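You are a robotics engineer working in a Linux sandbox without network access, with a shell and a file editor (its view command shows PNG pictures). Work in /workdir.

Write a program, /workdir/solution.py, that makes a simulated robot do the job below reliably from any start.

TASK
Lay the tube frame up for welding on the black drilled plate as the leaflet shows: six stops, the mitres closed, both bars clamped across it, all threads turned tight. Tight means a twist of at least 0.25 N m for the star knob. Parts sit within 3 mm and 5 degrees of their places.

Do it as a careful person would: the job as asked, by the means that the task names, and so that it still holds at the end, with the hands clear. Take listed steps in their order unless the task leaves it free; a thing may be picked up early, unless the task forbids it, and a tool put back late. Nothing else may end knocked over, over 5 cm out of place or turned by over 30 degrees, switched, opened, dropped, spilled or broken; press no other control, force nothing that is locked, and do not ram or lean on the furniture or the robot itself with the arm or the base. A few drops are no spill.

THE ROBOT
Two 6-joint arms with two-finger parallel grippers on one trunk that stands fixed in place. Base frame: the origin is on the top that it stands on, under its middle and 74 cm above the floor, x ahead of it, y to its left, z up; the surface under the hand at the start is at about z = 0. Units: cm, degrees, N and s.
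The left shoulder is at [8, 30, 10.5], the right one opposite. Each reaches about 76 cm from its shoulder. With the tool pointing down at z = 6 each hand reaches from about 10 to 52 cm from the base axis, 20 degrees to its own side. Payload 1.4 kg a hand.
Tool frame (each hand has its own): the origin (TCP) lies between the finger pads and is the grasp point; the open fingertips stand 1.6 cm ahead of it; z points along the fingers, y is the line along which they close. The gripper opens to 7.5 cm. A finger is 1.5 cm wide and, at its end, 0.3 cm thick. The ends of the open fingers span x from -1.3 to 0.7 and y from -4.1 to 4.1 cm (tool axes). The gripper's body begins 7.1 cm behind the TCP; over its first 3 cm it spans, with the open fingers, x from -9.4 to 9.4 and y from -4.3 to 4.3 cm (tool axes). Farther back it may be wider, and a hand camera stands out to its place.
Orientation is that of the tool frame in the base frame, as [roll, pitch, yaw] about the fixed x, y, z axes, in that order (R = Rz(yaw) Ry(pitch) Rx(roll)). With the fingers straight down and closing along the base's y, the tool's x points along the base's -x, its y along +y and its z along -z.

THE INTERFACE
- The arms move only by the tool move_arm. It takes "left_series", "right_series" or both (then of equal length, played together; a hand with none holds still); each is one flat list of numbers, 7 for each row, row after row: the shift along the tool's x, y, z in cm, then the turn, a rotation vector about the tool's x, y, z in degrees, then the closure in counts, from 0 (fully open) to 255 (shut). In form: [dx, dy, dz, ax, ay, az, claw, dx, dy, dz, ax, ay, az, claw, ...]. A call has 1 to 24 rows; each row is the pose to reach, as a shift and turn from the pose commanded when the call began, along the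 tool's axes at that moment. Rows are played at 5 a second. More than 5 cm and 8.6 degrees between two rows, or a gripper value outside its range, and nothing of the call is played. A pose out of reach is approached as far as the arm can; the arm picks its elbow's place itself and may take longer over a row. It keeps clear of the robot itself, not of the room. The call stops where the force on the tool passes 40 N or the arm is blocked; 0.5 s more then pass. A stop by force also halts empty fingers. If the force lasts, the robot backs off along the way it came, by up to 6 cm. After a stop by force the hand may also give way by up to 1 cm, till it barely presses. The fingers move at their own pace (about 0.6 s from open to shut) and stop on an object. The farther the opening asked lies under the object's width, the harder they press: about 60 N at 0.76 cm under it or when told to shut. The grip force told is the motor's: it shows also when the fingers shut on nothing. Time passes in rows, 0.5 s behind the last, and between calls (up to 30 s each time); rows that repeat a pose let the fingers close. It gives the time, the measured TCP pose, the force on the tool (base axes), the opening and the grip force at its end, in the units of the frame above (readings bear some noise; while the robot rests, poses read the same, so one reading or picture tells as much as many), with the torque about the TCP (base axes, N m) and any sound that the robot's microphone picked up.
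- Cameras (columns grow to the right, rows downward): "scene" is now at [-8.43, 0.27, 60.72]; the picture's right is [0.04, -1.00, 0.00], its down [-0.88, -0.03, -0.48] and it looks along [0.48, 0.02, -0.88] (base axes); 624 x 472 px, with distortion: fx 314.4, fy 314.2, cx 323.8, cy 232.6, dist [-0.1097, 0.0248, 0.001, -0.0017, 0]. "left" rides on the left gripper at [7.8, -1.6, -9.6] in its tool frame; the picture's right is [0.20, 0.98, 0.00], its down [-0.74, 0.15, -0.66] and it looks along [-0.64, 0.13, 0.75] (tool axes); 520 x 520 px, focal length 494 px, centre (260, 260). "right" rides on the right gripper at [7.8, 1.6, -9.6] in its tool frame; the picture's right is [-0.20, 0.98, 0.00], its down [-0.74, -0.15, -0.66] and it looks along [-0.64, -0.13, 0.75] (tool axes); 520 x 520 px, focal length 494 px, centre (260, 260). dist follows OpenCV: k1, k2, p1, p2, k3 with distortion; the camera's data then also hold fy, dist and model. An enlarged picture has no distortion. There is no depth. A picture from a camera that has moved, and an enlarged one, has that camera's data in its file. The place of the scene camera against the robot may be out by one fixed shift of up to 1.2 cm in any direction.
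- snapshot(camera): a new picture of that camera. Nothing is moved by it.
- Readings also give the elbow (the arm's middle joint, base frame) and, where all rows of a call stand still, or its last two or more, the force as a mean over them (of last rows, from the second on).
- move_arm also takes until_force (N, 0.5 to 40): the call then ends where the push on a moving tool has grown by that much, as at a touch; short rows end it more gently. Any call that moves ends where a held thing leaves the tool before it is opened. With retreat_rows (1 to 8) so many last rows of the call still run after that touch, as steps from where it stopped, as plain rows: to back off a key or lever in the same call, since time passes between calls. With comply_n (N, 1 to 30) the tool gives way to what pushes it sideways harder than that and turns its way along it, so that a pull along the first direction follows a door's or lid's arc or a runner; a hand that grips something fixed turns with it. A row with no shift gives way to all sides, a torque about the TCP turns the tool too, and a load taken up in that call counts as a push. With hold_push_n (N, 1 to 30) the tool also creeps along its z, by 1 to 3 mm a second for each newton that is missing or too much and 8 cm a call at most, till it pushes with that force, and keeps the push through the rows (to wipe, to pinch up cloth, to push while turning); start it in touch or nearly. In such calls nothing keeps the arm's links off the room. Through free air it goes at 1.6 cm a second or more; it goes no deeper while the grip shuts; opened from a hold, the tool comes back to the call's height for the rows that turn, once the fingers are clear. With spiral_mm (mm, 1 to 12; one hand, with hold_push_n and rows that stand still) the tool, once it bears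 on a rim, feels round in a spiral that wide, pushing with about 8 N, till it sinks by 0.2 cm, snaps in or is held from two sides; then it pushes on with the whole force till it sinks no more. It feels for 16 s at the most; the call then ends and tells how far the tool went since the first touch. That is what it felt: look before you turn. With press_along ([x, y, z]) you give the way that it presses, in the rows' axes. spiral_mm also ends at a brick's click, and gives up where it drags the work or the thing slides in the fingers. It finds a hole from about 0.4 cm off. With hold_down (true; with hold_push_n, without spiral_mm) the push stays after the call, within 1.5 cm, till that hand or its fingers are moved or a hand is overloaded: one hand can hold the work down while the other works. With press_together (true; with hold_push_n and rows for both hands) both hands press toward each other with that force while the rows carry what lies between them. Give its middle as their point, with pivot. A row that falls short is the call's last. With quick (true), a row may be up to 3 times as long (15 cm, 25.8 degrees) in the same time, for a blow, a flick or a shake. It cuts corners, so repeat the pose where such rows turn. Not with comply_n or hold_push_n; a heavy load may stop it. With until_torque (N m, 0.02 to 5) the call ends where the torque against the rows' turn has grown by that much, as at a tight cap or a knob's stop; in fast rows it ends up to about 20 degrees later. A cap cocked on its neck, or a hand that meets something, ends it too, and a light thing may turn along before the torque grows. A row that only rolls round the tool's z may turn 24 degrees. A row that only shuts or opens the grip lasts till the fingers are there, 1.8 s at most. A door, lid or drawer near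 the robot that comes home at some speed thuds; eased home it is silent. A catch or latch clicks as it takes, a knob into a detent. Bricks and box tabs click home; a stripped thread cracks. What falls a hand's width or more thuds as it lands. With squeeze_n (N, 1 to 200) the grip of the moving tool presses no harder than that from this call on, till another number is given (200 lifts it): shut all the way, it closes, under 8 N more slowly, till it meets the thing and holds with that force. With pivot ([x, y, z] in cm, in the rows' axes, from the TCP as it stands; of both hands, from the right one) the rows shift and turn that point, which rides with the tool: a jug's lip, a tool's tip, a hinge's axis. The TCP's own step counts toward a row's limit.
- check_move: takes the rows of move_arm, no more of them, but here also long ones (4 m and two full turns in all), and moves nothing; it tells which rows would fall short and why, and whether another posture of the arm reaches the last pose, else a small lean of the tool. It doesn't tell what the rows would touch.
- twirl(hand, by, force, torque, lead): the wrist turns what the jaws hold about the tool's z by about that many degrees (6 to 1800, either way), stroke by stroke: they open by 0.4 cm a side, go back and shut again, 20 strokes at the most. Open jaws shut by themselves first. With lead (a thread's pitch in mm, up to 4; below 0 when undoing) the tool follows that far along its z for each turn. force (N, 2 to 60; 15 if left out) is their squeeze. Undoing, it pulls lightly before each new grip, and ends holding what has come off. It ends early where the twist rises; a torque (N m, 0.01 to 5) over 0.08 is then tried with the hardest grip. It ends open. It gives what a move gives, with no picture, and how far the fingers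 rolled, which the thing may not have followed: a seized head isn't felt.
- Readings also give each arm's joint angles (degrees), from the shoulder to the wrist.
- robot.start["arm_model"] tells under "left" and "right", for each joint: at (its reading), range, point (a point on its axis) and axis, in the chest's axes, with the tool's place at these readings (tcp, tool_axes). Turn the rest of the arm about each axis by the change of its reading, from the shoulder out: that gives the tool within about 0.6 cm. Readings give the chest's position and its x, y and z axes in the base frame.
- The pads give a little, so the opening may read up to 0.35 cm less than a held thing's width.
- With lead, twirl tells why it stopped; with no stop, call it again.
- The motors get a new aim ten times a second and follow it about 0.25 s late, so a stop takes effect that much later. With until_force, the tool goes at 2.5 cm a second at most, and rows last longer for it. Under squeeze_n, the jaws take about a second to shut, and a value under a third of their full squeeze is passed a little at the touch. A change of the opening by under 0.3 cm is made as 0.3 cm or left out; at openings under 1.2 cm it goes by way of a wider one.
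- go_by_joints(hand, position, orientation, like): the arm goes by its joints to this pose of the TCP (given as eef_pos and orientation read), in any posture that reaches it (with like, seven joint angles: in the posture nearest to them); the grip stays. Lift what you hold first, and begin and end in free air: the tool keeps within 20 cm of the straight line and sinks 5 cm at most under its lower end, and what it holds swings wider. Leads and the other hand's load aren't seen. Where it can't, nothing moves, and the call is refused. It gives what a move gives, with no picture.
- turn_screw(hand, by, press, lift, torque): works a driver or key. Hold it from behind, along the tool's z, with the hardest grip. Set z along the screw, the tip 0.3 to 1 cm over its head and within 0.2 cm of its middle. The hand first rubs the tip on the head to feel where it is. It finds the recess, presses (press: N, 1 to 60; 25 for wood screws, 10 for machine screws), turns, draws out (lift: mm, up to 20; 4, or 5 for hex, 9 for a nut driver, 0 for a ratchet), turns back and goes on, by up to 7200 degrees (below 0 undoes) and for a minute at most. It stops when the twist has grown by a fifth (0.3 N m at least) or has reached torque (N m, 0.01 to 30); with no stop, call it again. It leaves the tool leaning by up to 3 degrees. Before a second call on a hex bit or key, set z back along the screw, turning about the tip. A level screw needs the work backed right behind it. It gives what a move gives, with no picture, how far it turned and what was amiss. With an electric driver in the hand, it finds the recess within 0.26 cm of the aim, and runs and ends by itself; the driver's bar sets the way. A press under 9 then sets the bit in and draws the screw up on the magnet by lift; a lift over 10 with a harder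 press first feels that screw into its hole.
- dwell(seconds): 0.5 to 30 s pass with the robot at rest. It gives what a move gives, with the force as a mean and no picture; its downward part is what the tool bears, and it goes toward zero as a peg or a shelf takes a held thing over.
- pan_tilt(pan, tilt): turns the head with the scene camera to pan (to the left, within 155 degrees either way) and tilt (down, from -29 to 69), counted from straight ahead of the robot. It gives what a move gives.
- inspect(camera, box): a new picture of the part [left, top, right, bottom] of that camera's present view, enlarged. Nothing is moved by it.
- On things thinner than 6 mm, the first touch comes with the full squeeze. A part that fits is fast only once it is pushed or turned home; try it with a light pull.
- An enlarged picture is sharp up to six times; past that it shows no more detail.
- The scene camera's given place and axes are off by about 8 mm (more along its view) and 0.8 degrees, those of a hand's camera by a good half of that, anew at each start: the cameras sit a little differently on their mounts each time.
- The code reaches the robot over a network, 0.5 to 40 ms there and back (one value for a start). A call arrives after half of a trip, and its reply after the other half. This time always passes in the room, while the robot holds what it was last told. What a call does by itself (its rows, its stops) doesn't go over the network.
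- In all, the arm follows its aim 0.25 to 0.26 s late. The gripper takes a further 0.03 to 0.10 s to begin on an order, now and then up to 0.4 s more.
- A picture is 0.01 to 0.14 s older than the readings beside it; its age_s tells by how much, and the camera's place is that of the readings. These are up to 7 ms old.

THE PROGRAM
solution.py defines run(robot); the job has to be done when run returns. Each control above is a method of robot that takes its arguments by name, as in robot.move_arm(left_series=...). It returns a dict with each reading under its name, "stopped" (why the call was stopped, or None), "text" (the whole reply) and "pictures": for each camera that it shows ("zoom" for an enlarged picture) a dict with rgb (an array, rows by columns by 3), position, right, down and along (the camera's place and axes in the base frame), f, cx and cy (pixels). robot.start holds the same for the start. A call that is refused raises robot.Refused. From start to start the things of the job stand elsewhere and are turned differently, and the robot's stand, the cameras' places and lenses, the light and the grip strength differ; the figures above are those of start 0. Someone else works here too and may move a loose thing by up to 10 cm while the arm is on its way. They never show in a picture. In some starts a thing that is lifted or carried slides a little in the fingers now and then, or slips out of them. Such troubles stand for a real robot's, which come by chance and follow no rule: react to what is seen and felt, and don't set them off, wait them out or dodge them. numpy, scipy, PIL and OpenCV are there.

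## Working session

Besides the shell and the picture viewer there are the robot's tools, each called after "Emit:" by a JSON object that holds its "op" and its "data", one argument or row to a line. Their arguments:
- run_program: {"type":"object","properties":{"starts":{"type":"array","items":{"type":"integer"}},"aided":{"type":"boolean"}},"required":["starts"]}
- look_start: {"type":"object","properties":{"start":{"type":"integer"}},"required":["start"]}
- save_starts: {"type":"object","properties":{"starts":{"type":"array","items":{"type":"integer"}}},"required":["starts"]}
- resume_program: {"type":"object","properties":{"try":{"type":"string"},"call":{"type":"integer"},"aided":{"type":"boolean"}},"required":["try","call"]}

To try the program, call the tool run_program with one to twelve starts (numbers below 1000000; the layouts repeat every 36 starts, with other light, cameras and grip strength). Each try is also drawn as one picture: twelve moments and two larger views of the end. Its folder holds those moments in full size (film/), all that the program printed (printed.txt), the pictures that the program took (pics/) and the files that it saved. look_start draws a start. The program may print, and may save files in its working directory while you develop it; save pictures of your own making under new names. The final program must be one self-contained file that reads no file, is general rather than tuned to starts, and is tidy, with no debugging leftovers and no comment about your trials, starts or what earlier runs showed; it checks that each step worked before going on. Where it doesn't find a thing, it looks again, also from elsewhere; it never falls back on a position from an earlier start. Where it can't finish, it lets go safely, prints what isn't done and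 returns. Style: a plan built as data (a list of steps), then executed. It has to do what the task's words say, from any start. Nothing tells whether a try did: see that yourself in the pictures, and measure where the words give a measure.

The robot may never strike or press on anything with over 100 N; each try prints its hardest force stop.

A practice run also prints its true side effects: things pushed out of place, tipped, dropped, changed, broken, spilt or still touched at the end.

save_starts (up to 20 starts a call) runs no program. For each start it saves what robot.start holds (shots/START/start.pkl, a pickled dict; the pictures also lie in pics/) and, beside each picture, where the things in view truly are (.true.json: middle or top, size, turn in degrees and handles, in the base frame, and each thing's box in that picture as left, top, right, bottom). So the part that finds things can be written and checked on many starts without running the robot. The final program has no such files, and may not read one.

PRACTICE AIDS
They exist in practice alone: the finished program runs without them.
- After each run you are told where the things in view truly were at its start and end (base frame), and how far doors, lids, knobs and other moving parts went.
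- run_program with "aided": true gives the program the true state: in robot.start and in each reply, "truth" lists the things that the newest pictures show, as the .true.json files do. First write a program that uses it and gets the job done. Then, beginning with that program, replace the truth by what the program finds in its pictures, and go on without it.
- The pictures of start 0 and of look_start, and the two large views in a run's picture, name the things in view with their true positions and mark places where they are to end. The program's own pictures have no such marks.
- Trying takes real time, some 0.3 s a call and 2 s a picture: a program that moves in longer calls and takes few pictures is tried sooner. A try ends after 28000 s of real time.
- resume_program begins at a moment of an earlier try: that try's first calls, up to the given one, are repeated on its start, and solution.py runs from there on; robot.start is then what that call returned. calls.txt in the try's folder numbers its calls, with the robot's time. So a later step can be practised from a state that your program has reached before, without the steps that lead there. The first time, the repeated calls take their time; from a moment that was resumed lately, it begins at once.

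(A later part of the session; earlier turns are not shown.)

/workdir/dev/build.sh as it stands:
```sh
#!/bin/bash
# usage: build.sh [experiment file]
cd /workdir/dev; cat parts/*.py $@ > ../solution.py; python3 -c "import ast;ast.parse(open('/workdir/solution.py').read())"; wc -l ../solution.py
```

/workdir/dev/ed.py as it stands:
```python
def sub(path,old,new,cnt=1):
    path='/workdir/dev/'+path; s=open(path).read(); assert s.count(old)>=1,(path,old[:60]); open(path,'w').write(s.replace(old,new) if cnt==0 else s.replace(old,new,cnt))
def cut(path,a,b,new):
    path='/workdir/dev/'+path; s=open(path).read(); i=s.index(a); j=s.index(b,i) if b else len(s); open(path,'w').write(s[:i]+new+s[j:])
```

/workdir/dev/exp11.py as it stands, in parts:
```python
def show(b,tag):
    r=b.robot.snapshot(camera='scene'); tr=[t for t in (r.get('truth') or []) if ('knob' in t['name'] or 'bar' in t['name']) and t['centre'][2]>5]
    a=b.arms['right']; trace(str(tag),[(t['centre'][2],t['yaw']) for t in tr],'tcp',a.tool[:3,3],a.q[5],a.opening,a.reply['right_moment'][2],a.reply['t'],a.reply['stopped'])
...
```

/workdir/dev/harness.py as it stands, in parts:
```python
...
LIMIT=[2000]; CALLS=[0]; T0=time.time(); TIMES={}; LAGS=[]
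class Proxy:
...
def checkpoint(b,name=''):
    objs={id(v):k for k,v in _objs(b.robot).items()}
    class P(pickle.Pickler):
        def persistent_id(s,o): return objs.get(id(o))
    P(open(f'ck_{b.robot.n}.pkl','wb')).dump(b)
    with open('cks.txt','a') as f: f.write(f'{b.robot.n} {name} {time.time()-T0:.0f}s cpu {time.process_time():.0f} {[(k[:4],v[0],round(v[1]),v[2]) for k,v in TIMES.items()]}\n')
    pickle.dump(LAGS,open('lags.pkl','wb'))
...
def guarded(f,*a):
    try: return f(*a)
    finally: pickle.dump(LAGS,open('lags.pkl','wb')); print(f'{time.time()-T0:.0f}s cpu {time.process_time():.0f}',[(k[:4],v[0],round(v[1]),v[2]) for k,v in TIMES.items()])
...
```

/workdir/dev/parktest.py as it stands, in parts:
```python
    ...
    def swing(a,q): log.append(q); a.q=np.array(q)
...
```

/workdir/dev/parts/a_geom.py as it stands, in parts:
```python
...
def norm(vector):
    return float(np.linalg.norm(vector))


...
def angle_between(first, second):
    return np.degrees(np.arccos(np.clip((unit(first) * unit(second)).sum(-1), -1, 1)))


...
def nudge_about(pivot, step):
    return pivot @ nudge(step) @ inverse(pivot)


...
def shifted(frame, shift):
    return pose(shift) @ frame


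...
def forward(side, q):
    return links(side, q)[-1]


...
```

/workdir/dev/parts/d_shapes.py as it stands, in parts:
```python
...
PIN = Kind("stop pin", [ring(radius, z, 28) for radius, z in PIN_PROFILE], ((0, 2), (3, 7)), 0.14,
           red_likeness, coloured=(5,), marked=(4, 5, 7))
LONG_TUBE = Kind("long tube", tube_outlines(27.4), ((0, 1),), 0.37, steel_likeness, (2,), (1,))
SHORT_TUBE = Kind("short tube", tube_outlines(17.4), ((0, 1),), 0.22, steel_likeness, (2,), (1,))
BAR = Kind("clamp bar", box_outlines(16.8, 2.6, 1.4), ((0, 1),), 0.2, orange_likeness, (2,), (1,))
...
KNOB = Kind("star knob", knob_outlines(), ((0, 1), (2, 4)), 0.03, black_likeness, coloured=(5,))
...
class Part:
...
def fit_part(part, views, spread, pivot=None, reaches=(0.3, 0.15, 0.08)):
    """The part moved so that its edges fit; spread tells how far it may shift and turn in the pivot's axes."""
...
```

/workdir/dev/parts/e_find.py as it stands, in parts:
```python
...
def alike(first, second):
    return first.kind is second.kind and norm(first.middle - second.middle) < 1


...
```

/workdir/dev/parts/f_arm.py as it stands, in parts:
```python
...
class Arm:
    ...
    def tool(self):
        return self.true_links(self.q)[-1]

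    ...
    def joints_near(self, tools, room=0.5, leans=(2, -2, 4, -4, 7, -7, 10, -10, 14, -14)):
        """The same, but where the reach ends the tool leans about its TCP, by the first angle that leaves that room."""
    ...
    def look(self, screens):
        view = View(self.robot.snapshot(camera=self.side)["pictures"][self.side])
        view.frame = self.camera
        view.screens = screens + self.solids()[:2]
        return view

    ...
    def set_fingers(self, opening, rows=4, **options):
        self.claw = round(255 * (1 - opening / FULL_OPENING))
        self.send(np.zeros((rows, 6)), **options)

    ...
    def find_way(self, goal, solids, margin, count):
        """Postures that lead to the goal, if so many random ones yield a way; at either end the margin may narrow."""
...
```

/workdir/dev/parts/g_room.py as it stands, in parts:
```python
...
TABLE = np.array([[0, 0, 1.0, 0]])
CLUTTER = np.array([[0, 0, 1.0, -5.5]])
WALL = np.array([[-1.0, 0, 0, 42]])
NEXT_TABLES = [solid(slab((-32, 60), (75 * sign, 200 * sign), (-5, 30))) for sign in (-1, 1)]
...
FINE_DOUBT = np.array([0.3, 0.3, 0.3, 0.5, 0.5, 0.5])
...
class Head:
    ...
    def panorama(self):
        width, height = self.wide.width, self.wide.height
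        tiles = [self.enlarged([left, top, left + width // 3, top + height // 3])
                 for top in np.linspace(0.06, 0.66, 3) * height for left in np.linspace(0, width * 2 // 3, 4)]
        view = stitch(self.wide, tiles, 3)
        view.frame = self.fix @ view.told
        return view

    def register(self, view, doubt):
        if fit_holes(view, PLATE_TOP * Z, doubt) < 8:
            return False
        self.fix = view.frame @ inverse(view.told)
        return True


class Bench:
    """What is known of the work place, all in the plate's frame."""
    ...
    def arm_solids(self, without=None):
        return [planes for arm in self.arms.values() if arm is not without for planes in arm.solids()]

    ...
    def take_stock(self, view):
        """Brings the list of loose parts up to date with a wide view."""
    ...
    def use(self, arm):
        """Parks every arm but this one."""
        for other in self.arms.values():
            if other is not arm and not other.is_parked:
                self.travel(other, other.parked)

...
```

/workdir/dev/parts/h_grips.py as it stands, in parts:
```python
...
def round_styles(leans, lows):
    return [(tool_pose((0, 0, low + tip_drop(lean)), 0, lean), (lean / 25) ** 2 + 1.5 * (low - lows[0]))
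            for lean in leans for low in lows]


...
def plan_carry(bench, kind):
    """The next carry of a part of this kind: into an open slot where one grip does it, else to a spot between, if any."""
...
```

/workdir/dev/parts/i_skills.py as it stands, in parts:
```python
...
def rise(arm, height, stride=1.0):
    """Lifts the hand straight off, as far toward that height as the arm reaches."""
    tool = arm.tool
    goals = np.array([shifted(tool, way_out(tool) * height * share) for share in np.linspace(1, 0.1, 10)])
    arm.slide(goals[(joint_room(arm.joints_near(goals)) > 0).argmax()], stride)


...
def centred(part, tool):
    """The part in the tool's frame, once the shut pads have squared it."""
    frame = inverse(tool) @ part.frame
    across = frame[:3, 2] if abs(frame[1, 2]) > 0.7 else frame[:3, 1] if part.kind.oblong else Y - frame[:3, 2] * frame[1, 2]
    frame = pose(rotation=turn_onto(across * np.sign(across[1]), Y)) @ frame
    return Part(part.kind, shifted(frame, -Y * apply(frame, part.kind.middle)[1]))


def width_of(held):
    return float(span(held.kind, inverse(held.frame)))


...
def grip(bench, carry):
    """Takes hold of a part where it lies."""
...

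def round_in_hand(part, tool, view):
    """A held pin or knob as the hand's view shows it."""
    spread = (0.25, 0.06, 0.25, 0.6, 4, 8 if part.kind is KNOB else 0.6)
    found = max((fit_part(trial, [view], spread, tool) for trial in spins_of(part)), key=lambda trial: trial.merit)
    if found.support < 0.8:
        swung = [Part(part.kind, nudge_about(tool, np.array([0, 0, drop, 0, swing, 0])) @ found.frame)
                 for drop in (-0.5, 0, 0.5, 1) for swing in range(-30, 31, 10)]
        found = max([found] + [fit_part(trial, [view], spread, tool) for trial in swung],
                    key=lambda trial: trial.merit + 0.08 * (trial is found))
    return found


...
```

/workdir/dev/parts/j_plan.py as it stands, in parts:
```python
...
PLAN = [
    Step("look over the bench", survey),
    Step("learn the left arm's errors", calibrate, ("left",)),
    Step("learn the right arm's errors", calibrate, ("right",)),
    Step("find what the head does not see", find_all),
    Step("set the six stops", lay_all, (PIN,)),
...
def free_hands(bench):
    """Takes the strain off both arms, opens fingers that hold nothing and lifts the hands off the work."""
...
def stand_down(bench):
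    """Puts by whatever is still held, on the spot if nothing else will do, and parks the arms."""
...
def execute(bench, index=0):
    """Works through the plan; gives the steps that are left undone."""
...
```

View /tmp/m.png

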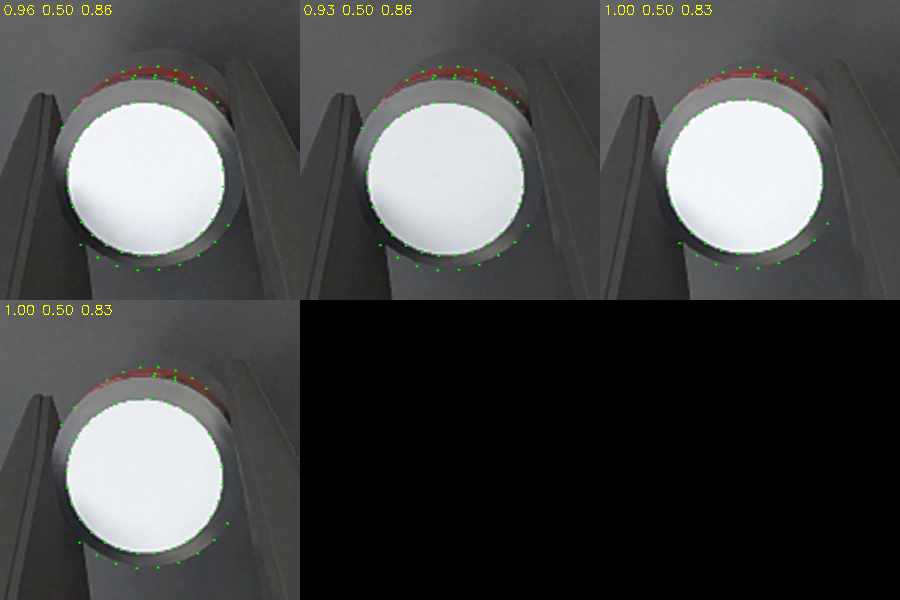

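```bash
cd /workdir/dev; python3 - <<'E'
from ed import *
cut('parts/i_skills.py','def round_in_hand','    found = max((fit_part(trial, [view], spread, tool) for trial in spins_of','''def round_in_hand(part, tool, view):
    """A held pin or knob as the hand's view shows it; seen end on, a slight swing between the pads does not show."""
    part = Part(part.kind, tool @ centred(part, tool).frame)
    end_on = angle_between(part.frame[:3, 2], view.frame[:3, 3] - part.middle) < 22
    spread = (0.25, 0.06, 0.25, 0.6, 0.3 if end_on else 4, 8 if part.kind is KNOB else 0.6)
''')
sub('parts/i_skills.py','''    if found.support < 0.8:
        swung = [Part(part.kind, nudge_about(tool, np''','''    if found.support < (0.65 if end_on else 0.8):
        swung = [Part(part.kind, nudge_about(tool, np''')
sub('parts/h_grips.py','''(lean / 25) ** 2 + 1.5 * (low - lows[0]))''','''(lean / 25) ** 2 + 2 * (lean < -20) + 1.5 * (low - lows[0]))''')
E
cat > expD.py <<'E'

LIMIT[0]=1200
def _rec(robot,b,tag,view,kind,hand=None,held=None):
    t=robot.snapshot(camera='scene').get('truth')
    n=robot.n; checkpoint(b,tag)
    cv2.imwrite(f'drop_{n}.png',view.rgb[...,::-1]); v=pickle.loads(pickle.dumps(view)); v.rgb=None; v.__dict__.pop('table',None)
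    hd=None
    if hand is not None: hd=dict(hand.__getstate__())
    pickle.dump(dict(view=v.__dict__,truth=t,kind=kind.name,hand=hd,held=held),open(f'drop_{n}.pkl','wb'))
def _drop(robot,b,kind,rng,done):
    mine=[p for p in b.loose if p.kind is kind and any(alike(p,o) for o in done['orig'])]
    if not mine: return
    others=[p for p in b.loose if p.kind is kind and p not in mine]
    keep=b.loose; b.loose=[p for p in keep if p not in others]; b.fixtures[0:0]=[pl for p in others for pl in p.solids]; nf=sum(len(p.solids) for p in others)
    carry=plan_carry(b,kind); del b.fixtures[:nf]; b.loose=keep
    if not carry: return
    done['orig']=[o for o in done['orig'] if not alike(o,carry.part)]
    grip(b,carry); arm=carry.arm; rise(arm,6.0)
    rel=carry.release if carry.number is not None or rng.random()<0.3 else None
    goal=arm.joints_near(np.array([shifted(carry.release,6*Z)]))[0]
    solids=b.solids()+b.arm_solids(arm)+[TABLE,CLUTTER,WALL,*NEXT_TABLES]
    way=arm.find_way(goal,solids,2.0,60) or arm.find_way(goal,solids,1.0,150)
    pts=np.vstack([np.linspace(p,q,20) for p,q in zip([arm.q]+way,way)]); L=np.r_[0,np.cumsum(np.linalg.norm(np.diff(forward(arm.side,pts)[:,:3,3],axis=0),axis=1))]
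    k=min(np.searchsorted(L,L[-1]*rng.uniform(0.15,1.1)),len(pts)-1)
    for q in way[:k//20]+[pts[k]]: arm.swing(q)
    held=arm.tool@arm.held.frame; w=width_of(arm.held); arm.held=b.carry=None; arm.set_fingers(w+0.5); robot.dwell(seconds=2); arm.set_fingers(7.0)
    hand=arm.look(b.solids())
    try: rise(arm,3.0)
    except Setback: pass
    b.use(None); view=b.head.panorama(); b.head.register(view,FINE_DOUBT); _rec(robot,b,'drop',view,kind,hand,held); b.take_stock(view)
def _run(robot):
    s=int(sum(abs(x) for x in robot.start['left_joint angles']+robot.start['left_eef_pos']+robot.start['right_eef_pos'])*1000); rng=np.random.default_rng(s)
    b=Bench(robot); full=list(PLAN); stage=int(rng.choice([4,5,5,7,7,9,9]))
    print('stage',stage); PLAN[stage:]=[]; execute(b,1)
    b.use(None); view=b.head.panorama(); b.head.register(view,FINE_DOUBT); _rec(robot,b,'before',view,PIN); b.take_stock(view)
    done=dict(orig=list(b.loose))
    for kind in {4:[KNOB,KNOB,PIN,PIN,PIN,PIN,BAR,SHORT_TUBE,LONG_TUBE,BAR,PIN,PIN],5:[LONG_TUBE,KNOB,KNOB,LONG_TUBE,BAR,SHORT_TUBE,BAR,SHORT_TUBE],7:[SHORT_TUBE,KNOB,KNOB,BAR,SHORT_TUBE,BAR],9:[BAR,KNOB,KNOB,BAR]}[stage]:
        try: _drop(robot,b,kind,rng,done)
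        except (Setback,robot.Refused) as e:
            print('trouble',kind.name,str(e)[:60]); free_hands(b)
            if b.carry: stand_down(b)
def run(robot): guarded(_run,Proxy(robot))
E
./build.sh harness.py expD.py
```

```text
2747 ../solution.py
```

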